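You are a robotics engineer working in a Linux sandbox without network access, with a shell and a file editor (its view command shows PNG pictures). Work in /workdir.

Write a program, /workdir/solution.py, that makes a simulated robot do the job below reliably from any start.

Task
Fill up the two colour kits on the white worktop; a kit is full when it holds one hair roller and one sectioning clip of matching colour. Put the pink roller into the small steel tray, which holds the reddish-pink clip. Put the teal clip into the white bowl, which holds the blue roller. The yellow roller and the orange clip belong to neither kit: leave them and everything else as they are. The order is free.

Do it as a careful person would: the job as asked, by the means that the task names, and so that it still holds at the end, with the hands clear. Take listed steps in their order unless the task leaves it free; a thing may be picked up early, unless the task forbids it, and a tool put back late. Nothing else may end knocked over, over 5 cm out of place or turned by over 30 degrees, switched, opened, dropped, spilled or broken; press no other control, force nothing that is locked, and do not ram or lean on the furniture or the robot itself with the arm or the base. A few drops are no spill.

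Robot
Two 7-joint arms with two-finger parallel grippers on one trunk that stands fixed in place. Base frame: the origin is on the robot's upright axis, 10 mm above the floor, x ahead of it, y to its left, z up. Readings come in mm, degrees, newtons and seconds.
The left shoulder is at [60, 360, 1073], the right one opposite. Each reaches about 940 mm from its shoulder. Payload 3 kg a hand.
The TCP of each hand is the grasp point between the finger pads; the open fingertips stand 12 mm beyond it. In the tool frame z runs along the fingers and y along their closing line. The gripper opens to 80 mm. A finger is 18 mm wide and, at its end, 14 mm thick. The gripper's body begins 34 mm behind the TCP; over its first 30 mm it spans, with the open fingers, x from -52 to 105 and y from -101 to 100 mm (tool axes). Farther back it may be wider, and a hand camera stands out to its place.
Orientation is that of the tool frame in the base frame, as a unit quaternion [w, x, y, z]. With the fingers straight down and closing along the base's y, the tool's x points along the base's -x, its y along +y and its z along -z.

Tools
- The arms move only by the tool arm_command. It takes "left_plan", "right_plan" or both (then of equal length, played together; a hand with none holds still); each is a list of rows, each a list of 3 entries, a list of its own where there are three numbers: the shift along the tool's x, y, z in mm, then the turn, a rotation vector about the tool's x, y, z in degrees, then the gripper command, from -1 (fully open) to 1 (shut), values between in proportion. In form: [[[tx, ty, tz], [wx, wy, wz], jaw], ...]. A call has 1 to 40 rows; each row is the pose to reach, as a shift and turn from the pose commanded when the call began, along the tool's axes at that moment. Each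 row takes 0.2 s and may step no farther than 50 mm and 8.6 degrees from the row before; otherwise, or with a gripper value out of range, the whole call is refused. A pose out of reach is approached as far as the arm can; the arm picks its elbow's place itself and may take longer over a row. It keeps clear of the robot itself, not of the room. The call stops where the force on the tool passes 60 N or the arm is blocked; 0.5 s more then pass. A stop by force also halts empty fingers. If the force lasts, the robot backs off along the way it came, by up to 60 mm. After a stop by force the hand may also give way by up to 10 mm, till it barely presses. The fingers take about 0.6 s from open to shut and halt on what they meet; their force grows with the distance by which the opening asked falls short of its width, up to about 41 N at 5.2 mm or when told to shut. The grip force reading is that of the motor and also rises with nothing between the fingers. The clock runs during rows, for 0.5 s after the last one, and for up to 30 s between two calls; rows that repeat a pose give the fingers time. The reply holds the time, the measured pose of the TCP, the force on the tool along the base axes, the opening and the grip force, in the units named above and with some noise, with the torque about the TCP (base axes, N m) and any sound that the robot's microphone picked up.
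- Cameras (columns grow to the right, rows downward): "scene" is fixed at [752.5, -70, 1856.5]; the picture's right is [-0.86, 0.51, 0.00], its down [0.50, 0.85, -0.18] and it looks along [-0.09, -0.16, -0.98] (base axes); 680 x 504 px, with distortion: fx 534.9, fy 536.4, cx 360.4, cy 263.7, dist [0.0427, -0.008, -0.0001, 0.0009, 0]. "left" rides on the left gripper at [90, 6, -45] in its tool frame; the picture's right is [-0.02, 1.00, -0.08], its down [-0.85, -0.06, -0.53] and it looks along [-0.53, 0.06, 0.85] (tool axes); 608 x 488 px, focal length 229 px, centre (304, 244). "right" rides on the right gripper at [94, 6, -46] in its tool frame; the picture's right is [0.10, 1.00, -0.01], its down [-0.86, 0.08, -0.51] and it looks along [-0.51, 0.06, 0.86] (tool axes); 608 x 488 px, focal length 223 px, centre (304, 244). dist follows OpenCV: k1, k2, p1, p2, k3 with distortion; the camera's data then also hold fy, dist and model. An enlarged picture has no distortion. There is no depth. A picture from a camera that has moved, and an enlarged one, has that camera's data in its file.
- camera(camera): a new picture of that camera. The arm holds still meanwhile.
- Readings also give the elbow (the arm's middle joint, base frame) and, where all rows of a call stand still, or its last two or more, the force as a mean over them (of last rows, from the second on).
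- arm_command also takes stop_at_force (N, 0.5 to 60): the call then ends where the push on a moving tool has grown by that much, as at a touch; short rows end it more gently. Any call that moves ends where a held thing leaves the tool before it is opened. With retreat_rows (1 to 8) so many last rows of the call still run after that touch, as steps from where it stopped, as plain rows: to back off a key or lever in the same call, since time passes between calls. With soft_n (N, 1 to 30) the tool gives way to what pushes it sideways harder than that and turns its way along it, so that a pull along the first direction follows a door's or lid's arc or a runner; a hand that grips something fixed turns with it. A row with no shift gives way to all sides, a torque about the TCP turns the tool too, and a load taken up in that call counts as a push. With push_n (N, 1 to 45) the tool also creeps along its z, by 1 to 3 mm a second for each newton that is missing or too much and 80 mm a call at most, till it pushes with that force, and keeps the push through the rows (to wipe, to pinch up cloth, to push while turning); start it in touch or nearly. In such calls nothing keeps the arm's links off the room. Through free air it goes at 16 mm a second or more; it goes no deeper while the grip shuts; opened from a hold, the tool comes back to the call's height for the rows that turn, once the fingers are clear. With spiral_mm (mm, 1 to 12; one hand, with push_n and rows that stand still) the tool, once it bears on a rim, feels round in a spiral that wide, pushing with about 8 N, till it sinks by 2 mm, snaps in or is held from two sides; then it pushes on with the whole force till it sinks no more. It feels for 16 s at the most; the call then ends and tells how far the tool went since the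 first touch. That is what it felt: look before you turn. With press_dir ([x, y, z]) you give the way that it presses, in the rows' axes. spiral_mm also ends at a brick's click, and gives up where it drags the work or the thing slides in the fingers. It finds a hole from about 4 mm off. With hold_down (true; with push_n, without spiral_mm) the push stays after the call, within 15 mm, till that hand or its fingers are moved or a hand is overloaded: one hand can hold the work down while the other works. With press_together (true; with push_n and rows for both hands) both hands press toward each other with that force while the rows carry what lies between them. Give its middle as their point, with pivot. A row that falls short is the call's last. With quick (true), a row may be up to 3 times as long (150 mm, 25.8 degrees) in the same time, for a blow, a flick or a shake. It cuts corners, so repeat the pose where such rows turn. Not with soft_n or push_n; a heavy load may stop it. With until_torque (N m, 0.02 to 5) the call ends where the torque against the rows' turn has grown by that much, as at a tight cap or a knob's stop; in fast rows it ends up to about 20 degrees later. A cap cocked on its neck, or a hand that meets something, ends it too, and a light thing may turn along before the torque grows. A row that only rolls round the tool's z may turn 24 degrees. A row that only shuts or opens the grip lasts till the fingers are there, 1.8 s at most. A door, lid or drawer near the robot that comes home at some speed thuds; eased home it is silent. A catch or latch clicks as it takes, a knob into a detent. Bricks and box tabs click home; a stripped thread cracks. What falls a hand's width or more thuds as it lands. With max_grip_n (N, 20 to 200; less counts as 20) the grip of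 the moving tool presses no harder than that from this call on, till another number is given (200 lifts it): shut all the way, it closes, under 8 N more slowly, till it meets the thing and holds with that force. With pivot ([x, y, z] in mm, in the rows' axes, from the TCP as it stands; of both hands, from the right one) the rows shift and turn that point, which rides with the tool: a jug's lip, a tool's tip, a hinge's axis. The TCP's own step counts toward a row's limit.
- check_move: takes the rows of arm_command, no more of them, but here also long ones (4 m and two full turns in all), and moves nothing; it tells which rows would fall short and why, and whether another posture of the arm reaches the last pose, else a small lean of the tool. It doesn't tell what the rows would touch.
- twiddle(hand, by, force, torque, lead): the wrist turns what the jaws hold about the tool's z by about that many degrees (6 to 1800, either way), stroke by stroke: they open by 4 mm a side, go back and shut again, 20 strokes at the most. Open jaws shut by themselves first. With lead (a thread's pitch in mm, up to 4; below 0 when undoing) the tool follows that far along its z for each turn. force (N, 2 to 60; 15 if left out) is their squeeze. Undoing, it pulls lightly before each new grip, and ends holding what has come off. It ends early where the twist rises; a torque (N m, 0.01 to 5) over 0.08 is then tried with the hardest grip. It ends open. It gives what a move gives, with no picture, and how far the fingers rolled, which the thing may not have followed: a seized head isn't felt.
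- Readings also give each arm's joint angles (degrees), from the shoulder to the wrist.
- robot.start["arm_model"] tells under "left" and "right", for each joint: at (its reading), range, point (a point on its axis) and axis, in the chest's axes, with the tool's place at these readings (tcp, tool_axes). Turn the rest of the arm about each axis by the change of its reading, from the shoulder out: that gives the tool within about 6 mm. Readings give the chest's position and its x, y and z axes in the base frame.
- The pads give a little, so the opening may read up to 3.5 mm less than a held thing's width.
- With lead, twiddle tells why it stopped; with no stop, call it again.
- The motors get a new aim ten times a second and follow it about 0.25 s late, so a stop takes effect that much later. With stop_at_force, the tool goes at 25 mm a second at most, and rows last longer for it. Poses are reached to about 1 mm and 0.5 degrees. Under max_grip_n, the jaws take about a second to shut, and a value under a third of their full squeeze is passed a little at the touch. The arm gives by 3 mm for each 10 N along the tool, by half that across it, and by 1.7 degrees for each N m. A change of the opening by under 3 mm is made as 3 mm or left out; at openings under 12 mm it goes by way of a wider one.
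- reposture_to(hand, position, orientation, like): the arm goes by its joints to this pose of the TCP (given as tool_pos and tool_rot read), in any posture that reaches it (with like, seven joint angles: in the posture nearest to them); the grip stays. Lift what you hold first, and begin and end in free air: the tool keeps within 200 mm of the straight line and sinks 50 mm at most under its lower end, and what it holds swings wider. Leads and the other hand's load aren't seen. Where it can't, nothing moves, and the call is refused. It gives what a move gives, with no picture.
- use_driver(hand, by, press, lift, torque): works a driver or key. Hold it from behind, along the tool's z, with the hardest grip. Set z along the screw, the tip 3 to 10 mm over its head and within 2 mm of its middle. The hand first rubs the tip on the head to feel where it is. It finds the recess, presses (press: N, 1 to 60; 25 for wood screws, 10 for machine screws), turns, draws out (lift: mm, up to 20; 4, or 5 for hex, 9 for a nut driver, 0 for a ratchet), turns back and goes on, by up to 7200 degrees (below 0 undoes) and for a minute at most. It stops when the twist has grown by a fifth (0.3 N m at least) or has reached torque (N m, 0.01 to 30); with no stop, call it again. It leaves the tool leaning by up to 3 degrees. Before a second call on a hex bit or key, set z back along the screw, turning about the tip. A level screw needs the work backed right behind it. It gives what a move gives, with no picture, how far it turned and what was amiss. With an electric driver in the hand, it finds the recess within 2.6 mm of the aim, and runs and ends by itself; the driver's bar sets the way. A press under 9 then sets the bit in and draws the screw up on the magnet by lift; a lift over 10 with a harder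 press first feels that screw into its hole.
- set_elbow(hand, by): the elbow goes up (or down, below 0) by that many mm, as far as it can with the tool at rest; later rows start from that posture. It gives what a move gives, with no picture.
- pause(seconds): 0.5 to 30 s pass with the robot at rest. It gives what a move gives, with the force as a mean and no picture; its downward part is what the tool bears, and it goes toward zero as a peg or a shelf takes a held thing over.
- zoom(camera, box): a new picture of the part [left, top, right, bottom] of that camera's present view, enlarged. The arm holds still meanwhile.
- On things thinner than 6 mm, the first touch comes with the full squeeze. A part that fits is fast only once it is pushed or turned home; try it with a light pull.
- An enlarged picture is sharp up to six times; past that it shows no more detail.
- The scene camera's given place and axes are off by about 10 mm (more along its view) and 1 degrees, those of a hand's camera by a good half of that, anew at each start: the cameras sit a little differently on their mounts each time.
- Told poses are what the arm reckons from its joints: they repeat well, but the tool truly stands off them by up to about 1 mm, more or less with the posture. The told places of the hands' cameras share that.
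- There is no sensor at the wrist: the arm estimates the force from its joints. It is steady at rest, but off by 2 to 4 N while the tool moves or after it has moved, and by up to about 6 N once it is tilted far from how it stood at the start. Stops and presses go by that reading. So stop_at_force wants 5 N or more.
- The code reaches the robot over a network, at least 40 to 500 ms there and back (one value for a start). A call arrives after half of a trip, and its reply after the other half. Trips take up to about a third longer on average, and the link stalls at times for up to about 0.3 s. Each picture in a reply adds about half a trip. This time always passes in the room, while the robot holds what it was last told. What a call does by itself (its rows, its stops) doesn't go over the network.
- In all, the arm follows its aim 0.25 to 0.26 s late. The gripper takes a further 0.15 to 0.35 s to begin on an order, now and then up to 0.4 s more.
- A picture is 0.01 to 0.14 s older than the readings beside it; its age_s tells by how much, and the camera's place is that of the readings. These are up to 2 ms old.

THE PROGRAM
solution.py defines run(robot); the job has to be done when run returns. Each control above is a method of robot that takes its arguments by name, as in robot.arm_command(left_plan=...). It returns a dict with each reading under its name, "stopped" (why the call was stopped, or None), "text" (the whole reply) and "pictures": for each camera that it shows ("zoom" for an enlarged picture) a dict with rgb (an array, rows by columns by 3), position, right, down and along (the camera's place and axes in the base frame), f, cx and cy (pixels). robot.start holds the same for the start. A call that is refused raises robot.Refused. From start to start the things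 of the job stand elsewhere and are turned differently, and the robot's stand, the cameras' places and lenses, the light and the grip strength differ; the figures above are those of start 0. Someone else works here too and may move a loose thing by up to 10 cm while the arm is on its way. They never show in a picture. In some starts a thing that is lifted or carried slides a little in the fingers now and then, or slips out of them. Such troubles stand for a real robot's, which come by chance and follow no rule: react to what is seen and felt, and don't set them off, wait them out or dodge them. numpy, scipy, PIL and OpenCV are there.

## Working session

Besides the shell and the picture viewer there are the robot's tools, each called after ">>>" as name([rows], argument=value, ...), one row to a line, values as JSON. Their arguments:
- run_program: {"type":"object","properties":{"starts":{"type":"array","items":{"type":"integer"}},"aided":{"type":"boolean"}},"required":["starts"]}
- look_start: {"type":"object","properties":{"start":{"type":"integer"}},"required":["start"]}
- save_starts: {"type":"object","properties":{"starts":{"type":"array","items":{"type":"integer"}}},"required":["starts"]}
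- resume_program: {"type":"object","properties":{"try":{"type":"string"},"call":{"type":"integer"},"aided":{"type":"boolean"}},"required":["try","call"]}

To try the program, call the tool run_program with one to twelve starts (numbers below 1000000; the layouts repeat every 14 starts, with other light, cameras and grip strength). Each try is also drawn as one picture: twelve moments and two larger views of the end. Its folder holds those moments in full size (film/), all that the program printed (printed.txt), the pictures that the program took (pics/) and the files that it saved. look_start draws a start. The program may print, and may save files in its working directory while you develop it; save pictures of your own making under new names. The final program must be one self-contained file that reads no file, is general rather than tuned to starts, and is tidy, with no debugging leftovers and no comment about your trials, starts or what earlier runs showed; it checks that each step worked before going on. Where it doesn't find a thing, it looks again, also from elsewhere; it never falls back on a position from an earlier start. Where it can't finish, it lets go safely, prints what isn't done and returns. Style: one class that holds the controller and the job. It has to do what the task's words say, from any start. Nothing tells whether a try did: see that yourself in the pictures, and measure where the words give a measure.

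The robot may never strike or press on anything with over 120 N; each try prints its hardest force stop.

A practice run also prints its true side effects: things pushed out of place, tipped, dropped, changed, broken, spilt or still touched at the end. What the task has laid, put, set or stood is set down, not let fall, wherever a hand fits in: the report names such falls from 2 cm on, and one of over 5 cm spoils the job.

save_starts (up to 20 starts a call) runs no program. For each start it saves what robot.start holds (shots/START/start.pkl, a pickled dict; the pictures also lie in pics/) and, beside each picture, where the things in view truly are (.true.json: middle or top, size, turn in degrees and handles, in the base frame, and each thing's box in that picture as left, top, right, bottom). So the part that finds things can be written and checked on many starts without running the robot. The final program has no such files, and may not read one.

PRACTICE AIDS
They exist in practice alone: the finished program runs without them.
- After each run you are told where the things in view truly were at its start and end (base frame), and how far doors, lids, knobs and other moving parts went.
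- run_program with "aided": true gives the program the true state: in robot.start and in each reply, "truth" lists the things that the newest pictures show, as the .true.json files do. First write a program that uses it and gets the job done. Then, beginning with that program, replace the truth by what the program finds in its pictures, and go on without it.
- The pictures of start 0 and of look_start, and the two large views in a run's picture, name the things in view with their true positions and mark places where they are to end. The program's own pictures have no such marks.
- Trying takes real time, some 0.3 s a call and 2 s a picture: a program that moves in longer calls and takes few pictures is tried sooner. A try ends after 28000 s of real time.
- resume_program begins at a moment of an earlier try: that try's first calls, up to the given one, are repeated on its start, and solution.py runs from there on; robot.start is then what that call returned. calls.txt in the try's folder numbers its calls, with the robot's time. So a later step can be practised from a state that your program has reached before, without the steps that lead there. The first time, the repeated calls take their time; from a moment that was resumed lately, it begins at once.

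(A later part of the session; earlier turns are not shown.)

```bash
cd /workdir && wc dev/core.py && cat dev/core.py
```

```text
 1092  6514 52471 dev/core.py
"""Fill two colour kits: the pink roller goes into the steel tray, the teal clip into the white bowl.

The cameras are first calibrated against each other on the grain of the worktop. Shape models are
then fitted to the pictures, and each grasp is chosen together with its set-down so that the hand
is in reach and clear of everything. Lengths are in mm, angles in degrees, poses are 4 x 4 matrices.
"""
from collections import namedtuple
from functools import lru_cache
from itertools import combinations, product

import cv2
import numpy as np
from scipy.ndimage import map_coordinates
from scipy.optimize import least_squares, minimize
from scipy.spatial.transform import Rotation

View = namedtuple("View", "camera pose focal centre grey hsv seen")
Grid = namedtuple("Grid", "origin step size")
Shape = namedtuple("Shape", "parts skin core shell stances")
Kind = namedtuple("Kind", "shape hue spread faintest heights")
Match = namedtuple("Match", "pose score weight")
Choice = namedtuple("Choice", "cost pose opening")
Load = namedtuple("Load", "name hand grip width")
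Relief = namedtuple("Relief", "grid tight wide")

UP = np.array([0.0, 0.0, 1.0])


# ---------------------------------------------------------------- geometry

def frame(shift=(0, 0, 0), turn=(0, 0, 0)):
    """The pose with this position and this rotation vector."""
    pose = np.eye(4)
    pose[:3, :3] = Rotation.from_rotvec(turn, degrees=True).as_matrix()
    pose[:3, 3] = shift
    return pose


def nudged(pose, shift=(0, 0, 0), turn=(0, 0, 0)):
    """The pose shifted along the base axes and turned about its own origin."""
    return frame(pose[:3, 3] + shift, turn) @ frame(-pose[:3, 3]) @ pose


def carried(poses, points):
    """Points given in one pose, or in each of many, in the parent frame."""
    return points @ np.swapaxes(poses[..., :3, :3], -1, -2) + poses[..., None, :3, 3]


def turn_of(pose):
    return Rotation.from_matrix(pose[:3, :3]).as_rotvec(degrees=True)


def length(vectors):
    return np.linalg.norm(vectors, axis=-1)


def unit(vectors):
    return vectors / np.maximum(length(vectors), 1e-9)[..., None]


def circle(radius, z, count=24):
    angle = np.linspace(0, 2 * np.pi, count, endpoint=False)
    return np.c_[radius * np.cos(angle), radius * np.sin(angle), np.full(count, z)]


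def oblong(x0, x1, y0, y1, z):
    return np.array([[x0, y0, z], [x1, y0, z], [x1, y1, z], [x0, y1, z]], float)


def skin_of(parts, step):
    """Points all over the surface of parts, each a list of cross-sections with matching corners."""
    points = []
    for part in parts:
        sections = [0 * part[0] + part[0].mean(0), *part, 0 * part[-1] + part[-1].mean(0)]
        for first, second in zip(sections, sections[1:]):
            for loop in np.linspace(first, second, int(length(second - first).max() / step) + 2)[1:]:
                for a, b in zip(loop, np.roll(loop, 1, axis=0)):
                    points.extend(np.linspace(a, b, int(length(b - a) / step) + 1, endpoint=False))
    return np.unique(np.round(points, 2), axis=0)


def grid_over(middle, half, step):
    half = np.broadcast_to(half, 2)
    return Grid(np.asarray(middle[:2]) - half, step, tuple(int(2 * h / step) + 1 for h in half))


def cells_of(grid, points):
    """Rows and columns of the cells under the points."""
    cells = np.rint((points[..., :2] - grid.origin) / grid.step).astype(int)
    return np.clip(cells[..., 0], 0, grid.size[0] - 1), np.clip(cells[..., 1], 0, grid.size[1] - 1)


# ---------------------------------------------------------------- the things

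def cylinder_shape(radius, half):
    """A cylinder along its x axis, which may lie or stand."""
    def sections(r, places, count):
        return [circle(r, x, count)[:, [2, 0, 1]] for x in places]

    parts = [sections(radius, (-half, half), 32)]
    core = np.vstack(sections(0.65 * radius, np.linspace(-0.85, 0.85, 5) * half, 6))
    shell = np.vstack(sections(radius + 5, np.linspace(-0.8, 0.8, 4) * half, 8)
                      + sections(0.6 * radius, (-half - 6, half + 6), 6))
    stances = [frame(turn=(0, 90, 0))] + [frame(turn=(0, 0, yaw)) for yaw in range(0, 180, 15)]
    return Shape(parts, skin_of(parts, 2), core, shell, np.array(stances))


def clip_shape():
    """A sectioning clip: its tip toward -x, its two handles toward +x, its hinge along z."""
    def section(x, y0, y1, half):
        return oblong(y0, y1, -half, half, x)[:, [2, 0, 1]]

    parts = [[section(-53.5, -2.6, 2.6, 4.5), section(-38, -4.2, 4.2, 5.5),
              section(-20, -5.5, 5.5, 6.3), section(20, -6.3, 6.3, 6.5)]]
    parts += [[section(20, 3.3 * s, 6.3 * s, 6.5), section(53, 10.5 * s, 13.5 * s, 6)] for s in (-1, 1)]
    core = [(x, 0, z) for x in range(-48, 25, 8) for z in (-2, 2)]
    core += [(x, s * 0.225 * x, 0) for x in (30, 40, 50) for s in (-1, 1)]
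    shell = [(x, s * (11 + max(0.08 * x, 0.17 * x)), 0) for x in range(-50, 51, 10) for s in (-1, 1)]
    shell += [(-60, 0, 0), (50, 0, 0), (58, 0, 0)]
    stances = [frame(turn=(0, 0, yaw)) @ frame(turn=turn) for yaw in range(0, 360, 8)
               for turn in ((0, 0, 0), (0, 18, 0), (0, -18, 0), (90, 0, 0))]
    return Shape(parts, skin_of(parts, 2), np.array(core), np.array(shell), np.array(stances))


def tray_loop(inset, z):
    """The tray's rounded outline, so far inside its outer edge."""
    arc = circle(14 - inset, z, 20)
    corners = ((41, 26, 0), (-41, 26, 0), (-41, -26, 0), (41, -26, 0))
    return np.vstack([np.roll(arc, -5 * k, axis=0)[:6] + corner for k, corner in enumerate(corners)])


ROLLER, CLIP, TRAY, BOWL = "pink roller", "teal clip", "steel tray", "white bowl"
KITS = {ROLLER: (TRAY, "pink clip"), CLIP: (BOWL, "blue roller")}
CLIP_SHAPE = clip_shape()
KINDS = {
    "pink clip": Kind(CLIP_SHAPE, 345, 24, 0.3, (3, 45)),
    "orange clip": Kind(CLIP_SHAPE, 26, 15, 0.2, (3, 20)),
    "blue roller": Kind(cylinder_shape(16.7, 31.5), 210, 20, 0.15, (14, 40)),
    "yellow roller": Kind(cylinder_shape(20.7, 31.5), 54, 16, 0.2, (16, 36)),
    "bottle cap": Kind(cylinder_shape(17.5, 9), 336, 24, 0.2, (138, 168)),
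    ROLLER: Kind(cylinder_shape(12.7, 31.5), 338, 28, 0.3, (4, 75)),
    CLIP: Kind(CLIP_SHAPE, 182, 26, 0.15, (3, 75)),
}
RIMS = {
    TRAY: [tray_loop(2.4, 19.5)],
    BOWL: [circle(66, 60, 72)],
    "jug": [circle(50, 2, 48), circle(56, 145, 48)],
}
BOWL_PROFILE = ((42, 0), (68, 60), (64, 60), (60, 40), (57, 30), (53, 20), (48, 10), (39, 4))
WALLS = {TRAY: [tray_loop(*ring) for ring in ((6, 0), (0, 20), (2, 20), (9, 6))],
         BOWL: [circle(*ring, 48) for ring in BOWL_PROFILE]}
SKINS = {name: kind.shape.skin for name, kind in KINDS.items()}
SKINS[TRAY] = skin_of([WALLS[TRAY]], 1.5)
SKINS[BOWL] = SKINS["black bowl"] = skin_of([WALLS[BOWL]], 2)
SKINS["bottle"] = skin_of([[circle(31, 130), circle(18, 150)]], 2)
SKINS["jug"] = skin_of([[circle(66, 144), circle(66, 146)]], 2)
WORK_MIDDLE, WORK_HALF = (780, 0), (330, 560)
USUAL_WORKTOP = 905


# ---------------------------------------------------------------- pictures

def blurred(image, sigma):
    return cv2.GaussianBlur(image, (0, 0), sigma)


def camera_pose(picture):
    pose = frame(picture["position"])
    pose[:3, :3] = np.c_[picture["right"], picture["down"], picture["along"]]
    return pose


def make_view(camera, picture):
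    """A picture with its told pose, its log brightness and its colours balanced on the white things."""
    rgb = np.asarray(picture["rgb"], np.float32)
    smooth = blurred(rgb, 0.9) + 1
    top = smooth.max(axis=2)
    pale = (top < 245) & (smooth.min(axis=2) > 0.7 * top)
    whites = smooth[pale & (top >= np.median(top[pale]))] if pale.any() else np.full((1, 3), 255.0)
    smooth /= np.median(whites / whites.mean(axis=1, keepdims=True), axis=0) * np.median(whites)
    return View(camera, camera_pose(picture), picture["f"], np.array([picture["cx"], picture["cy"]]) - 0.5,
                np.log(blurred(rgb.mean(axis=2), 0.6) + 8), cv2.cvtColor(smooth, cv2.COLOR_RGB2HSV),
                np.ones(top.shape, np.float32))


def project(view, points):
    local = (points - view.pose[:3, 3]) @ view.pose[:3, :3]
    return local[..., :2] / np.maximum(local[..., 2:], 1) * view.focal + view.centre


def pixel_size(view, point):
    return max((point - view.pose[:3, 3]) @ view.pose[:3, 2], 1) / view.focal


def fill_hull(image, pixels, value):
    hull = cv2.convexHull(np.rint(np.clip(pixels, -20000, 20000) * 8).astype(np.int32))
    cv2.fillConvexPoly(image, hull, value, shift=3)


def masked(view, solids):
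    """The view without what lies behind these convex solids or above the horizon."""
    rows, columns = np.indices(view.seen.shape)
    rays = np.dstack([columns - view.centre[0], rows - view.centre[1], np.full(rows.shape, view.focal)])
    seen = view.seen * (unit(rays) @ view.pose[2, :3] < -0.1)
    for points in solids:
        ahead = points[(points - view.pose[:3, 3]) @ view.pose[:3, 2] > 8]
        if len(ahead) > 2:
            fill_hull(seen, project(view, ahead), 0)
    return view._replace(seen=cv2.erode(seen, np.ones((7, 7), np.uint8), borderValue=0))


def resampled(view, image, corner, across, down, size):
    """The image as it falls on a flat raster in space, given by its corner and its two steps."""
    lens = np.array([[view.focal, 0, view.centre[0]], [0, view.focal, view.centre[1]], [0, 0, 1]])
    warp = lens @ view.pose[:3, :3].T @ np.c_[across, down, corner - view.pose[:3, 3]]
    return cv2.warpPerspective(image, warp, size[::-1], flags=cv2.INTER_LINEAR | cv2.WARP_INVERSE_MAP)


def levelled(view, image, grid, z):
    return resampled(view, image, np.r_[grid.origin, z], (0, grid.step, 0), (grid.step, 0, 0), grid.size)


def colour_mask(view, kind):
    """How strongly each pixel shows the thing's colour."""
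    hue, saturation, value = cv2.split(view.hsv)
    near = np.abs((hue - kind.hue + 180) % 360 - 180) < kind.spread
    return saturation * value * (near & (saturation > 0.13))


def unobstructed(views, things, names):
    """The views without the places where the named things show; of a vessel, only its outer wall."""
    clear = []
    for view in views:
        seen = view.seen.copy()
        for name in things.keys() & names:
            cover = np.zeros(seen.shape, np.uint8)
            for part in [WALLS[name]] if name in WALLS else KINDS[name].shape.parts:
                fill_hull(cover, project(view, carried(things[name], np.vstack(part))), 1)
            if name in WALLS:
                fill_hull(cover, project(view, carried(things[name], RIMS[name][0])), 0)
            seen *= 1 - cv2.dilate(cover, np.ones((5, 5), np.uint8))
        clear.append(view._replace(seen=seen))
    return clear


# ---------------------------------------------------------------- calibration

def grain_pairs(views, z, reach):
    """Patches of the worktop's grain found in two views: both indices and both rays, camera axes."""
    grid, half = grid_over(WORK_MIDDLE, (290, 430), 1), 22
    grains, valid = [], []
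    for view in views:
        flat = levelled(view, view.grey, grid, z)
        grain = blurred(flat, 1) - blurred(flat, 3.5)
        grains.append(grain / np.sqrt(blurred(grain * grain, 5) + 0.002 ** 2))
        valid.append(cv2.erode(levelled(view, view.seen, grid, z), np.ones((2 * half + 9,) * 2)) > 0.9)
    edge, pairs = half + reach, []
    spots = list(product(*(range(edge, n - edge, 2 * half) for n in grid.size)))
    for (a, b), (i, j) in product(combinations(range(len(views)), 2), spots):
        if not (valid[a][i, j] and valid[b][i, j]) or np.allclose(views[a].pose, views[b].pose):
            continue
        score = cv2.matchTemplate(grains[b][i - edge:i + edge, j - edge:j + edge],
                                  grains[a][i - half:i + half, j - half:j + half], cv2.TM_CCOEFF_NORMED)
        p, q = np.unravel_index(score.argmax(), score.shape)
        peak = score[p, q]
        if peak < 0.35 or min(p, q) == 0 or max(p, q) == 2 * reach:
            continue
        fine = [(after - before) / (4 * peak - 2 * after - 2 * before + 1e-9)
                for before, after in (score[[p - 1, p + 1], q], score[p, [q - 1, q + 1]])]
        score[max(p - 3, 0):p + 4, max(q - 3, 0):q + 4] = 0
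        if score.max() < 0.65 * peak:
            here = np.r_[grid.origin + (i, j), z]
            there = here + (p + fine[0] - reach, q + fine[1] - reach, 0)
            pairs.append([a, b, *((here - views[a].pose[:3, 3]) @ views[a].pose[:3, :3]),
                          *((there - views[b].pose[:3, 3]) @ views[b].pose[:3, :3])])
    return np.array(pairs).reshape(-1, 8)


def calibrate(views, guess):
    """How each camera really sits on its mount, and the worktop's height; None if the views disagree."""
    spread = np.array([10, 10, 20, 1, 1, 1] + [5, 5, 5, 0.6, 0.6, 0.6] * 2 + [30])

    def unpack(x):
        x = x * spread
        mounts = {camera: frame(x[6 * k:6 * k + 3], x[6 * k + 3:6 * k + 6])
                  for k, camera in enumerate(("scene", "left", "right"))}
        return mounts, guess + x[18]

    def misses(x, pairs):
        mounts, z = unpack(x)
        poses = np.array([view.pose @ mounts[view.camera] for view in views])
        spots = []
        for index, rays in ((pairs[:, 0], pairs[:, 2:5]), (pairs[:, 1], pairs[:, 5:8])):
            pose = poses[index.astype(int)]
            ray = np.einsum("nij,nj->ni", pose[:, :3, :3], rays)
            spots.append(pose[:, :2, 3] + ray[:, :2] * (z - pose[:, 2, 3:]) / ray[:, 2:])
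        return np.r_[(spots[0] - spots[1]).ravel(), x]

    x = np.zeros(len(spread))
    for reach in (50, 7):
        mounts, z = unpack(x)
        pairs = grain_pairs([view._replace(pose=view.pose @ mounts[view.camera]) for view in views], z, reach)
        if len(pairs) < 30:
            return None
        for loss, scale in (("soft_l1", 2), ("cauchy", 0.7)):
            x = least_squares(misses, x, args=(pairs,), loss=loss, f_scale=scale, max_nfev=60).x
    return unpack(x) if np.median(np.abs(misses(x, pairs))) < 1 else None


# ---------------------------------------------------------------- finding things

def close_up(view, mask, point, kind):
    """A small view aimed at the point, its colour mask, and the signed distance to the mask's edge."""
    distance = length(point - view.pose[:3, 3])
    along = unit(point - view.pose[:3, 3])
    across = unit(np.cross(view.pose[:3, 1], along))
    down = np.cross(along, across)
    step = np.clip(0.7 * pixel_size(view, point), 0.4, 0.8)
    middle = int((length(kind.shape.skin).max() + 35) / step)
    raster = (point - middle * step * (across + down), step * across, step * down, (2 * middle + 1,) * 2)
    colour = resampled(view, mask, *raster)
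    strongest = cv2.dilate(blurred(colour, 1.5 / step), np.ones((int(36 / step),) * 2, np.uint8))
    inside = (colour > np.maximum(kind.faintest * strongest, 0.025)).astype(np.uint8)
    inside = cv2.morphologyEx(inside, cv2.MORPH_CLOSE, np.ones((2 * int(2 / step) + 1,) * 2, np.uint8))
< truncated lines 327-788 >
...}
        self.openings = dict.fromkeys(SIDES, OPEN)
        self.table = None
        self.things = {}
        self.relief = None
        self.load = None

    # Moving

    def tool(self, hand):
        pose = frame(self.readings[hand + "_tool_pos"])
        pose[:3, :3] = Rotation.from_quat(np.roll(self.readings[hand + "_tool_rot"], -1)).as_matrix()
        return pose

    def width(self, hand):
        return self.readings[hand + "_gripper_width"]

    def place_of(self, hand, pose):
        """A tool pose as position, lean and yaw, with the yaw taken the way that the wrist can roll."""
        shoulder, side = self.arms[hand]
        lean = unit(np.cross(-UP, pose[:3, 2])) * np.degrees(np.arccos(min(-pose[2, 2], 1)))
        yaw = turn_of(frame(turn=-lean) @ pose @ DOWN)[2]
        middle = np.angle((pose[:2, 3] - shoulder[:2]) @ (1, 1j), deg=True) - 45 * side
        return np.r_[pose[:3, 3], lean[:2], middle + (yaw - middle + 180) % 360 - 180]

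    def follow(self, hand, poses, **options):
        """Pass through the poses, one to a row. Returns why the arm was stopped, or None."""
        jaw = 1 - 2 * self.openings[hand] / OPEN
        for first in range(0, len(poses), 40):
            steps = np.linalg.inv(self.tool(hand)) @ np.array(poses[first:first + 40])
            rows = [[step[:3, 3].tolist(), turn_of(step).tolist(), jaw] for step in steps]
            self.readings = self.robot.arm_command(**{hand + "_plan": rows}, max_grip_n=20, **options)
            if self.readings["stopped"]:
                return self.readings["stopped"]
        return None

    def line(self, hand, start, goal, step):
        """Poses from one pose to another, at most so many mm apart."""
        a, b = self.place_of(hand, start), self.place_of(hand, goal)
        count = int(max(length((b - a)[:3]) / step, length((b - a)[3:]) / min(step, 7))) + 1
        return [tool_pose(place) for place in np.linspace(a, b, count + 1)[1:]]

    def go(self, hand, stations, step, **options):
        """Move by way of these poses and make sure of arriving."""
        stations = [self.tool(hand), *stations]
        poses = [pose for a, b in zip(stations, stations[1:]) for pose in self.line(hand, a, b, step)]
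        stopped = self.follow(hand, poses + poses[-1:], **options)
        miss = np.linalg.inv(stations[-1]) @ self.tool(hand)
        if stopped or length(miss[:3, 3]) > 12 or length(turn_of(miss)) > 4:
            raise RuntimeError(f"the {hand} hand did not arrive: {stopped or 'it fell short'}")

    def travel(self, hand, goal):
        """Go to a pose, rising over whatever stands between."""
        start, stations = self.tool(hand), []
        if self.relief:
            way = np.array([start, *self.line(hand, start, goal, 8)])
            low = [finger_points(round(self.width(hand)))]
            if self.load and self.load.hand == hand:
                low.append(carried(np.linalg.inv(self.load.grip), SKINS[self.load.name][::3]))
            room = headroom(self.relief.grid, self.relief.wide, way, np.vstack([BODY_POINTS, *low]))
            if room.min() < 15:
                cruise = (way[:, 2, 3] - room).max() + 20
                stations = [raised(pose, over(cruise, pose[2, 3])) for pose in (start, goal)]
        self.go(hand, [*stations, goal], 25 if self.load else 40)

    def lower(self, hand, goal):
        """Come down to a pose slowly, ready to stop at a touch."""
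        near = nudged(goal, 8 * way_up(goal))
        poses = self.line(hand, self.tool(hand), near, 5) + self.line(hand, near, goal, 2)
        stopped = self.follow(hand, poses + [goal], stop_at_force=8)
        if length(self.tool(hand)[:3, 3] - goal[:3, 3]) > 4:
            raise RuntimeError(f"the {hand} hand did not get down: {stopped or 'it fell short'}")

    def rise(self, hand, height):
        start = self.tool(hand)
        clear = nudged(start, 15 * way_up(start))
        self.follow(hand, self.line(hand, start, clear, 5) + self.line(hand, clear, raised(clear, height - 15), 15))

    def set_fingers(self, hand, opening):
        self.openings[hand] = opening
        self.follow(hand, [self.tool(hand)] * 4)

    def rest(self, hand):
        pose = mirrored(hand, REST)
        if length(self.tool(hand)[:3, 3] - pose[:3, 3]) > 20:
            self.travel(hand, pose)

    # Seeing

    def robot_solids(self, camera):
        """Convex point clouds that cover the parts of the robot that this camera may see."""
        solids = []
        for hand, arm in self.arms.items():
            tool = self.tool(hand)
            fingers = [np.vstack(part) for part in finger_parts(self.width(hand))]
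            solids += [carried(tool, solid) for solid in fingers + BODY_SOLIDS[:1 if camera == hand else None]]
            if camera != hand:
                joints = [tool[:3, 3] - 200 * tool[:3, 2], posture(*arm, tool)[0],
                          self.readings[hand + "_elbow"], arm[0]]
                solids += [np.vstack([JOINT_BALL + a, JOINT_BALL + b]) for a, b in zip(joints, joints[1:])]
        return solids

    def shoot(self, camera, point=None, radius=None):
        """A whole picture, or one enlarged around a point, and the robot's parts as they then stood."""
        if point is None:
            picture = self.robot.camera(camera=camera)["pictures"][camera]
            return [(make_view(camera, picture), self.robot_solids(camera))]
        lens = self.lenses[camera]
        pose = self.tool(camera) @ self.brackets[camera] if camera in SIDES else camera_pose(lens)
        local = carried(np.linalg.inv(pose @ self.mounts[camera]), np.array([point]))[0]
        size = np.array(lens["rgb"].shape[1::-1])
        middle = local[:2] / max(local[2], 1) * lens["f"] + (lens["cx"], lens["cy"])
        half = size / size[1] * radius * lens["f"] * length(local) / max(local[2], 1) ** 2
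        half = np.clip(half, size / 12, size / 2)
        if np.any(np.abs(middle - size / 2) > size / 2 + half / 2):
            return []
        middle = np.clip(middle, half, size - half)
        box = np.rint(np.r_[middle - half, middle + half]).astype(int).tolist()
        picture = self.robot.zoom(camera=camera, box=box)["pictures"]["zoom"]
        return [(make_view(camera, picture), self.robot_solids(camera))]

    def developed(self, shots):
        return [masked(view._replace(pose=view.pose @ self.mounts[view.camera]), solids) for view, solids in shots]

    def look(self, hand, point, radius):
        """This hand's whole view, and close views of a point from the other two cameras."""
        others = [shot for camera in self.lenses if camera != hand for shot in self.shoot(camera, point, radius)]
        return self.developed(self.shoot(hand) + others)

    def survey(self):
        """Look the worktop over from many sides, and from others again till the job's things are found."""
        shots = []
        for shift in ((0, 0, 0), (-50, -110, 30), (-70, 50, 60)):
            for hand in SIDES:
                self.rest(hand)
            for y in (-260, 0, 260):
                shots += self.shoot("scene", np.array([WORK_MIDDLE[0], y, self.table or USUAL_WORKTOP]), 220)
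            for hand in SIDES:
                shots += self.shoot(hand)
                for place in LOOKOUTS:
                    self.travel(hand, mirrored(hand, np.add(place, (*shift, 0, 0, 0))))
                    shots += self.shoot(hand)
                self.rest(hand)
            if self.table is None:
                self.mounts, self.table = calibrate(self.developed(shots), USUAL_WORKTOP) or (self.mounts, None)
            if self.table is not None:
                self.things = find_all(self.developed(shots), self.table)
                self.relief = relief_of(self.things, self.table)
                held = {self.load.name} if self.load else set()
                if {ROLLER, CLIP, TRAY, BOWL} <= set(self.things) | held:
                    return

    def refit(self, name, views):
        """Measure the thing anew where it was last seen. It must still be there."""
        old = self.things[name]
        match = fit(KINDS[name], views, old, np.diag([3, 3, 0, 0, 0, 4])[:, [0, 1, 5]])
        if match.score < 0.3 or length(match.pose[:3, 3] - old[:3, 3]) > 12:
            raise RuntimeError(f"the {name} is no longer where it was")
        self.things[name] = match.pose
        return match.pose @ np.linalg.inv(old)

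    def check_vessel(self, name, views):
        match = fit_rims(RIMS[name], views, self.things[name])
        if match.score < 0.25 or length(match.pose[:3, 3] - self.things[name][:3, 3]) > 4:
            raise RuntimeError(f"the {name} is no longer where it was")

    def check_load(self, views=None):
        """Make sure that the thing is still held and, given views, measure how it sits in the fingers."""
        name, hand, grip, width = self.load
        if self.width(hand) < 0.3 * width:
            raise RuntimeError(f"the {name} is not in the fingers")
        if views:
            tool = self.tool(hand)
            freedom = np.kron(np.eye(2), tool[:3, :3]) * (4, 0.3, 4, 1, 8, 2)
            match = fit(KINDS[name], views, tool @ np.linalg.inv(grip), freedom)
            if match.score > 0.3:
                self.load = self.load._replace(grip=np.linalg.inv(match.pose) @ tool)

    # The job

    def plan(self, name):
        """The hand, grasp and grip with which the thing can both be taken and be set down."""
        self.relief = relief_of({k: pose for k, pose in self.things.items() if k != name}, self.table)
        beds = beds_for(name, self.things, self.relief)
        options = []
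        for hand, (grip, width, cost) in product(SIDES, grips_on(name)):
            grasp = choose_grasp(self.arms[hand], self.relief, name, self.things[name], grip, width)
            options.append((cost + grasp.cost, hand, grasp, grip, width))
        least, best = np.inf, None
        for cost, hand, grasp, grip, width in sorted(options, key=lambda option: option[0]):
            if cost < least:
                cost += choose_release(self.arms[hand], self.relief, name, beds, grip, width).cost
            if cost < least:
                least, best = cost, (hand, grasp, width)
        if best is None:
            raise RuntimeError(f"no clear way to take the {name} and set it down")
        return best

    def take(self, name):
        hand, grasp, width = self.plan(name)
        goal = grasp.pose
        self.openings[hand] = OPEN
        self.travel(hand, nudged(goal, 55 * way_up(goal)))
        goal = self.refit(name, self.look(hand, self.things[name][:3, 3], 90)) @ goal
        self.openings[hand] = grasp.opening
        self.go(hand, [nudged(goal, 35 * way_up(goal))], 5)
        self.refit(name, self.developed(self.shoot(hand)))
        self.lower(hand, goal)
        self.refit(name, self.developed(self.shoot(hand)))
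        self.set_fingers(hand, SHUT)
        if not -5 < self.width(hand) - width < 8:
            raise RuntimeError(f"the fingers did not close on the {name}")
        self.load = Load(name, hand, pinched(np.linalg.inv(self.things[name]) @ self.tool(hand)), width)
        self.rise(hand, 45)
        self.check_load(self.look(hand, self.tool(hand)[:3, 3], 90))

    def put(self, name):
        hand, (vessel, _) = self.load.hand, KITS[name]
        self.relief = relief_of({k: pose for k, pose in self.things.items() if k != name}, self.table)
        beds = beds_for(name, self.things, self.relief)

        def release():
            choice = choose_release(self.arms[hand], self.relief, name, beds, self.load.grip, self.width(hand))
            if choice is NO_CHOICE:
                raise RuntimeError(f"no clear way to set the {name} down")
            return choice

        self.travel(hand, raised(release().pose, 50))
        views = self.look(hand, self.things[vessel][:3, 3] + 50 * UP, 110)
        self.check_load(views)
        self.check_vessel(vessel, views)
        choice = release()
        self.go(hand, [raised(choice.pose, 45), raised(choice.pose, 25)], 10)
        self.check_load()
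        self.lower(hand, choice.pose)
        self.let_go(hand, choice.opening)
        return hand

    def let_go(self, hand, opening):
        self.set_fingers(hand, opening)
        self.load = None
        self.rise(hand, 60)
        self.openings[hand] = OPEN

    def inspect(self, name, hand):
        """Back away from the vessel, looking into it on the way, and see where the thing has come to lie."""
        vessel, mate = KITS[name]
        self.relief = relief_of({k: pose for k, pose in self.things.items() if k != name}, self.table)
        shots = []
        for _ in range(2):
            tool = self.tool(hand)
            self.travel(hand, nudged(tool, 40 * UP + 25 * unit(self.arms[hand][0] - tool[:3, 3])))
            shots += self.shoot(hand)
        self.rest(hand)
        views = self.developed(shots + self.shoot("scene", self.things[vessel][:3, 3] + 30 * UP, 110))
        for thing in (name, mate):
            match = find(KINDS[thing], views, self.table)
            if match.score > 0.2:
                self.things[thing] = match.pose
        self.relief = relief_of(self.things, self.table)
        if not self.done(name):
            raise RuntimeError(f"the {name} is not seen in the {vessel}")

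    def done(self, name):
        vessel = KITS[name][0]
        return {name, vessel} <= set(self.things) and lies_in(name, self.things[name], self.things[vessel])

    def recover(self):
        """After a setback: free the hands unless they carry something, lift them, and look again."""
        if self.load and self.width(self.load.hand) < 0.3 * self.load.width:
            self.load = None
        for hand in SIDES:
            low = self.table is not None and self.tool(hand)[2, 3] < self.table + 100
            if self.load and self.load.hand == hand:
                self.rise(hand, 40)
            elif low:
                self.let_go(hand, min(max(self.width(hand) + 10, 22), OPEN))
            else:
                self.openings[hand] = OPEN
        self.survey()

    def fill(self, name):
        missing = {name, KITS[name][0]} - set(self.things) - ({name} if self.load else set())
        if missing:
            raise RuntimeError("not found: " + ", ".join(sorted(missing)))
        if not self.load:
            self.take(name)
        self.inspect(name, self.put(name))

    def run(self):
        self.survey()
        for name in KITS:
            for _ in range(5):
                if self.done(name) and not self.load:
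                    break
                try:
                    self.fill(name)
                except RuntimeError as setback:
                    print(f"Looking again: {setback}.")
                    self.recover()
        for name, (vessel, _) in KITS.items():
            if not self.done(name):
                print(f"Not done: the {name} is not in the {vessel}.")


def run(robot):
    KitFiller(robot).run()
```

```bash
cd /workdir && cat dev/tail.py dev/ed.py dev/rp.py dev/stats.py dev/e3.py dev/t10.py; ls; ls runs
```

```text
# ======== development only
import pickle, time, traceback, functools
_LOG = open('notes.txt', 'w'); _CALLS = []; _T = [0]
np.set_printoptions(precision=1, suppress=True, linewidth=200)
def _note(*a): print('%6.1f' % _T[0], *a, file=_LOG, flush=True)
def _ps(P):
    if P is None: return 'None'
    return '%s yaw %.1f pitch %.1f zup %.2f' % (P[:3, 3], np.degrees(np.arctan2(P[1, 0], P[0, 0])), np.degrees(np.arcsin(np.clip(P[2, 0], -1, 1))), P[2, 2])
def _truth(name, P):
    tr = next((c[2].get('truth') for c in _CALLS[::-1] if c[2].get('truth')), None)
    key = 'sectioning clip' if 'clip' in name else 'hair roller' if 'roller' in name else 'pin tray' if 'tray' in name else 'tint bowl' if 'bowl' in name else '???'
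    c = [t for t in tr or [] if key in t['name']]
    if not c or P is None: return ''
    t = min(c, key=lambda t: length(P[:3, 3] - t['centre'])); p = np.array(t['centre']); a = np.radians(t['yaw'])
    if 'clip' in name: p = p + 5.8 * np.array([np.sin(a), -np.cos(a), 0])
    return '| err %s true yaw %s tilt %s' % (P[:3, 3] - p, t['yaw'], t['tilt'])
class _Proxy:
    def __init__(s, r): s._r = r; s.start = r.start; s.Refused = r.Refused
    def __getattr__(s, n):
        def f(**k):
            r = getattr(s._r, n)(**k); _CALLS.append((n, k, r)); _T[0] = r.get('time', _T[0])
            if n == 'arm_command':
                h = 'left' if 'left_plan' in k else 'right'
                extra = [l for l in r['text'].split('\n') if not l.startswith(('left_', 'right_', 'chest', 'time', 'left joints', 'right joints'))]
                _note('  #%d' % len(_CALLS), h, len(k[h + '_plan']), 'rows ->', _K[0].place_of(h, _toolof(r, h)), 'w', r[h + '_gripper_width'], 'g', r[h + '_grip_force'], 'F', r[h + '_ft_force'], 'q', np.round(r[h + '_joint angles']).astype(int), r['stopped'] or '', extra or '')
            return r
        return f
def _toolof(r, h):
    P = frame(r[h + '_tool_pos']); P[:3, :3] = Rotation.from_quat(np.roll(r[h + '_tool_rot'], -1)).as_matrix(); return P
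_K = [None]; _depth = [0]
def _wrap(name, show):
    f = globals()[name]
    def g(*a, **k):
        t = time.process_time(); _depth[0] += 1
        try: r = f(*a, **k)
        finally: _depth[0] -= 1
        if not _depth[0]: _note(name, show(a, r), '(%.1fs)' % (time.process_time() - t))
        return r
    globals()[name] = g
def _kn(a): return next((n for n, k in KINDS.items() if k.shape is a[0].shape and abs(k.hue - a[0].hue) < 40), '?')
def _rn(a): return next(n for n, k in RIMS.items() if k is a[0])
_sm = lambda nm: lambda a, r: '%s %s score %.2f w %.1f %s' % (nm(a), _ps(r.pose), r.score, r.weight, _truth(nm(a), r.pose))
for _n in ('fit', 'find'): _wrap(_n, _sm(_kn))
for _n in ('fit_rims', 'find_rims'): _wrap(_n, _sm(_rn))
_wrap('calibrate', lambda a, r: r and r[1])
def _wm(name):
    f = getattr(KitFiller, name)
    def g(s, *a, **k):
        _note('>', name, *[x for x in a if isinstance(x, str)], *[s.place_of(a[0], x) for x in a if isinstance(x, np.ndarray) and x.shape == (4, 4)]); t = time.process_time()
        try: r = f(s, *a, **k)
        except RuntimeError as e: _note('! ', name, e); raise
        if name == 'plan': _note('plan', r[0], 'cost %.1f' % r[1].cost, s.place_of(r[0], r[1].pose), r[1].opening, '(%.1fs)' % (time.process_time() - t)); _S.append((dict(s.things), s.table, s.mounts))
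        return r
    setattr(KitFiller, name, g)
_S = []
for _n in ('plan', 'put', 'inspect', 'recover', 'lower'): _wm(_n)
def run(robot):
    k = _K[0] = KitFiller(_Proxy(robot))
    try: k.run()
    finally: pickle.dump((robot.start, _CALLS, _S), open('log.pkl', 'wb'))
class Ed:
    def __init__(s,p='/workdir/dev/core.py'): s.p=p; s.s=open(p).read()
    def rep(s,a,b):
        assert s.s.count(a)==1,(s.s.count(a),a)
        s.s=s.s.replace(a,b)
    def between(s,a,b,new):
        i=s.s.index(a); j=s.s.index(b,i) if b else len(s.s)
        s.s=s.s[:i]+new+s.s[j:]
    def save(s): open(s.p,'w').write(s.s)
import sys,pickle,os
sys.path.insert(0,'/workdir/dev')
import numpy as np, cv2
import core
from core import *
from mont import mont
np.set_printoptions(precision=1,suppress=True,linewidth=200)
class Fake:
    def __init__(s,st): s.start=st
class Log:
    def __init__(s,d):
        s.d=d if '/' in d else '/workdir/runs/'+d
        s.start,s.calls,s.S=pickle.load(open(s.d+'/log.pkl','rb'))[:3]
        s.k=KitFiller(Fake(s.start))
        s.things,s.table,s.mounts=s.S[0][:3]
        s.k.mounts=s.mounts; s.k.table=s.table
        s.pics=[i+1 for i,c in enumerate(s.calls) if c[0] in('camera','zoom')]
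    def readings(s,n):
        return next((c[2] for c in s.calls[:n][::-1] if 'left_tool_pos' in c[2]),s.start)
    def pic(s,n):
        name,kw,r=s.calls[n-1]
        return kw['camera'],r['pictures']['zoom' if name=='zoom' else kw['camera']]
    def shot(s,n):
        s.k.readings=s.readings(n); cam,p=s.pic(n)
        return make_view(cam,p),s.k.robot_solids(cam)
    def views(s,ns): return s.k.developed([s.shot(n) for n in ns])
    def survey(s): return s.pics[:15]
    def truth(s,n): return s.calls[n-1][2].get('truth')
def ps(P):
    if P is None: return 'None'
    return '%s yaw %.1f pitch %.1f zup %.2f' % (P[:3, 3], np.degrees(np.arctan2(P[1, 0], P[0, 0])), np.degrees(np.arcsin(np.clip(P[2, 0], -1, 1))), P[2, 2])
def crops(L,ns,name,point,half=80,poses=(),size=260,maskf=None):
    ims=[]
    for n,v in zip(ns,L.views(ns)):
        point=np.array(point,float)
        if unit(point-v.pose[:3,3])@v.pose[:3,2]<0.3: continue
        along=unit(point-v.pose[:3,3]); across=unit(np.cross(v.pose[:3,1],along)); down=np.cross(along,across); st=2*half/size
        ras=(point-half*(across+down),st*across,st*down,(size,size))
        im=resampled(v,np.ascontiguousarray(L.pic(n)[1]['rgb'][:,:,::-1]),*ras)
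        m=resampled(v,(maskf or colour_mask)(v,KINDS[name]),*ras); seen=resampled(v,v.seen,*ras)
        im2=im.copy(); im2[m>.5]=(0.4*im2[m>.5]+0.6*np.array((255,0,255))).astype(np.uint8); im2[seen<.5]//=3
        P=v.pose.copy(); P[:3,:3]=np.c_[across,down,along]
        sv=v._replace(pose=P,focal=length(point-v.pose[:3,3])/st,centre=np.full(2,size/2))
        for nm,pose in poses:
            for part in KINDS[nm].shape.parts:
                h=cv2.convexHull(np.rint(project(sv,carried(pose,np.vstack(part)))*8).astype(np.int32)); cv2.polylines(im2,[h],True,(0,255,0),1,cv2.LINE_AA,3)
        cv2.putText(im,'%d %s'%(n,v.camera),(2,12),0,.4,(0,255,255),1)
        ims.append(np.hstack([im,im2]))
    return ims
def surveys(L):
    """lists of picture calls that make up whole surveys"""
    out=[]; P=L.pics; cams=''.join(L.pic(n)[0][0] for n in P); i=0
    import re
    for m in re.finditer('sssrrrrrrllllll',cams): out.append(P[m.start():m.end()])
    return out
def truths(L,ns):
    T=[]
    for n in ns:
        for t in L.truth(n) or []:
            if not any(o['name']==t['name'] and length(np.subtract(o['centre'],t['centre']))<9 for o in T): T.append(t)
    g=lambda n:[t for t in T if t['name']==n]; out={}
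    for n,k in (('small hair roller',ROLLER),('medium hair roller','blue roller'),('large hair roller','yellow roller'),('lid','bottle cap'),('pin tray',TRAY),('measuring jug','jug')):
        if g(n): out[k]=g(n)[0]
    b=sorted(g('tint bowl'),key=lambda t:t['centre'][1])
    if len(b)==2: out[BOWL]=b[0]; out['black bowl']=b[-1]
    cl=g('sectioning clip')
    for c in ('pink','orange','teal'):
        j=g(c+' clip jaw')
        if not j or not cl: continue
        t=min(cl,key=lambda t:length(np.subtract(t['centre'],j[0]['centre'])))
        if length(np.subtract(t['centre'],j[0]['centre']))>20: continue
        t=dict(t); t['centre']=(np.array(t['centre'])+j[0]['centre'])/2; out[c+' clip']=t
    return out
def true_pose(name,t):
    if 'roller' in name:
        h=t['foot_top_z'][1]-t['foot_top_z'][0]
        if h>58: return frame(t['centre'],(0,90,0))
        return frame(t['centre'],(0,0,t['yaw']))
    if name=='pink clip': return frame(t['centre'],(0,0,t['yaw']))@frame(turn=(0,t['tilt'],0))
    return frame(t['centre'],(0,0,t['yaw']))
import sys,glob,re; sys.path.insert(0,'/workdir/dev')
from rp import *
def pose_of(t): return frame(t['centre'],(0,0,t['yaw']))
for d in sys.argv[1:]:
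    L=Log(d)
    if not L.S: continue
    T=L.things[TRAY]
    if T[0,0]<0: T=T@frame(turn=(0,0,180))
    iT=np.linalg.inv(T); ty=np.degrees(np.arctan2(T[1,0],T[0,0]))
    pc=[];ro=[];bl=[]
    for n in range(1,len(L.calls)+1):
        for t in L.truth(n) or []:
            if t['name']=='pink clip jaw':
                c=min([u for u in L.truth(n) if u['name']=='sectioning clip'],key=lambda u:length(np.subtract(u['centre'],t['centre'])),default=None)
                if c and length(np.subtract(c['centre'],t['centre']))<20: pc.append(np.r_[carried(iT,np.array([c['centre']]))[0],(c['yaw']-ty)%360-180])
            if t['name']=='small hair roller': ro.append(np.r_[carried(iT,np.array([t['centre']]))[0],(t['yaw']-ty+90)%180-90])
            if t['name']=='medium hair roller': bl.append(np.r_[t['centre'],t['yaw']])
    est=iT@L.things['pink clip']
    print(d[-12:],'pink',pc[0] if pc else '',pc[-1]-pc[0] if pc else '','est',est[:3,3],'roller',ro[-1],'blue',bl[-1]-bl[0] if bl else '')
"""find_all on logged surveys"""
import sys,glob,time; sys.path.insert(0,'/workdir/dev')
from rp import *
cv2.setNumThreads(1)
f=core.find; SC={}
def g(kind,views,table):
    m=f(kind,views,table); SC[next(n for n,k in KINDS.items() if k is kind)]=(m,views); return m
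core.find=g
for a in sys.argv[1:]:
    d,k=a.split(':'); L=Log(d); ns=surveys(L)[int(k)]; T=truths(L,ns); t=time.time(); th=find_all(L.views(ns),L.table); t=time.time()-t
    o=[]
    for name in (ROLLER,CLIP,'pink clip','blue roller'):
        m=SC[name][0]
        s='%s %.2f w%.0f'%(name[:6],m.score,m.weight)
        if name in T and name in th:
            Pt=true_pose(name,T[name]); c=th[name][:3,0]@Pt[:3,0]
            s+=' %s %.0f'%(np.round(th[name][:3,3]-Pt[:3,3]).astype(int),np.degrees(np.arccos(min(1,abs(c) if 'roller' in name else c))))
            if name in KITS: s+=' fp%.2f'%f(KINDS[name],unobstructed(SC[name][1],th,[name]),L.table).score+(' IN' if lies_in(name,th[name],th[KITS[name][0]]) else '')
        o.append(s)
    print(a[4:],' | '.join(o),[n for n in SKINS if n not in th],'%.0fs'%t,flush=True)
import time,sys,pickle
from core import *
from things import alltruth,tablez
np.set_printoptions(precision=1,suppress=True,linewidth=200)
def scene(s):
    T=alltruth(s); z=tablez(s); th={}
    for n,t in T.items():
        P=frame(t['centre'],(0,0,t['yaw']))@frame(turn=(0,t['tilt'] if t['tilt']>1 else 0,0))
        if n in('tray','white bowl','black bowl','jug'): P[2,3]=z
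        if n=='lid': th['bottle']=frame([*t['centre'][:2],z]); n='bottle cap'; P=P@frame(turn=(0,90,0))
        th[{'tray':TRAY}.get(n,n)]=P
    if 'pink clip' not in th or th['pink clip'][2,3]<z+12: th['pink clip']=th[TRAY]@frame((-19.5,2.5,20.5),(0,11,0))
    th.setdefault('blue roller',raised(th[BOWL],21.5))
    return th,z
class R: pass
def mk(s):
    r=R(); r.start=pickle.load(open(f'../shots/{s}/start.pkl','rb')); k=KitFiller(r); k.things,k.table=scene(s); return k
def show(k,n):
    t=time.time()
    try: hand,g,w=k.plan(n)
    except RuntimeError as e: print('   ',e); return
    t=time.time()-t; grip=pinched(np.linalg.inv(k.things[n])@g.pose); R_=k.relief
    c=choose_release(k.arms[hand],R_,n,beds_for(n,k.things,R_),grip,w)
    if c.pose is None: print('    no release'); return
    L=np.linalg.inv(k.things[KITS[n][0]])@c.pose@np.linalg.inv(grip); po=posture(*k.arms[hand],c.pose)
    print('   ',n[5:9],hand[0],'%.1f'%g.cost,np.rint(k.place_of(hand,g.pose)[2:]-[k.table,0,0,0]),g.opening,'room %.0f'%headroom(R_.grid,R_.wide,g.pose,BODY_POINTS),'| %.1f'%c.cost,np.rint(k.place_of(hand,c.pose)[2:]-[k.table,0,0,0]),'room %.0f'%headroom(R_.grid,R_.wide,c.pose,BODY_POINTS),'span %.0f roll %.0f'%(length(po[0]-k.arms[hand][0]),po[2]),'at',np.rint(L[:3,3]),'ypr',np.rint(Rotation.from_matrix(L[:3,:3]).as_euler('ZYX',degrees=True)),'%.1fs'%t)
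if __name__=='__main__':
  for s in range(14):
    k=mk(s); print(s,end='')
    for n in KITS: show(k,n)
dev
pics
runs
shots
solution.py
start0
002_start3
003_start0
004_start11
004_start12
004_start13
004_start2
004_start3
004_start9
006_start0
007_start1
007_start2
007_start3
007_start4
007_start5
007_start6
007_start7
008_start10
008_start11
008_start12
008_start13
008_start8
008_start9
009_start3
010_start3
011_start17
011_start31
```

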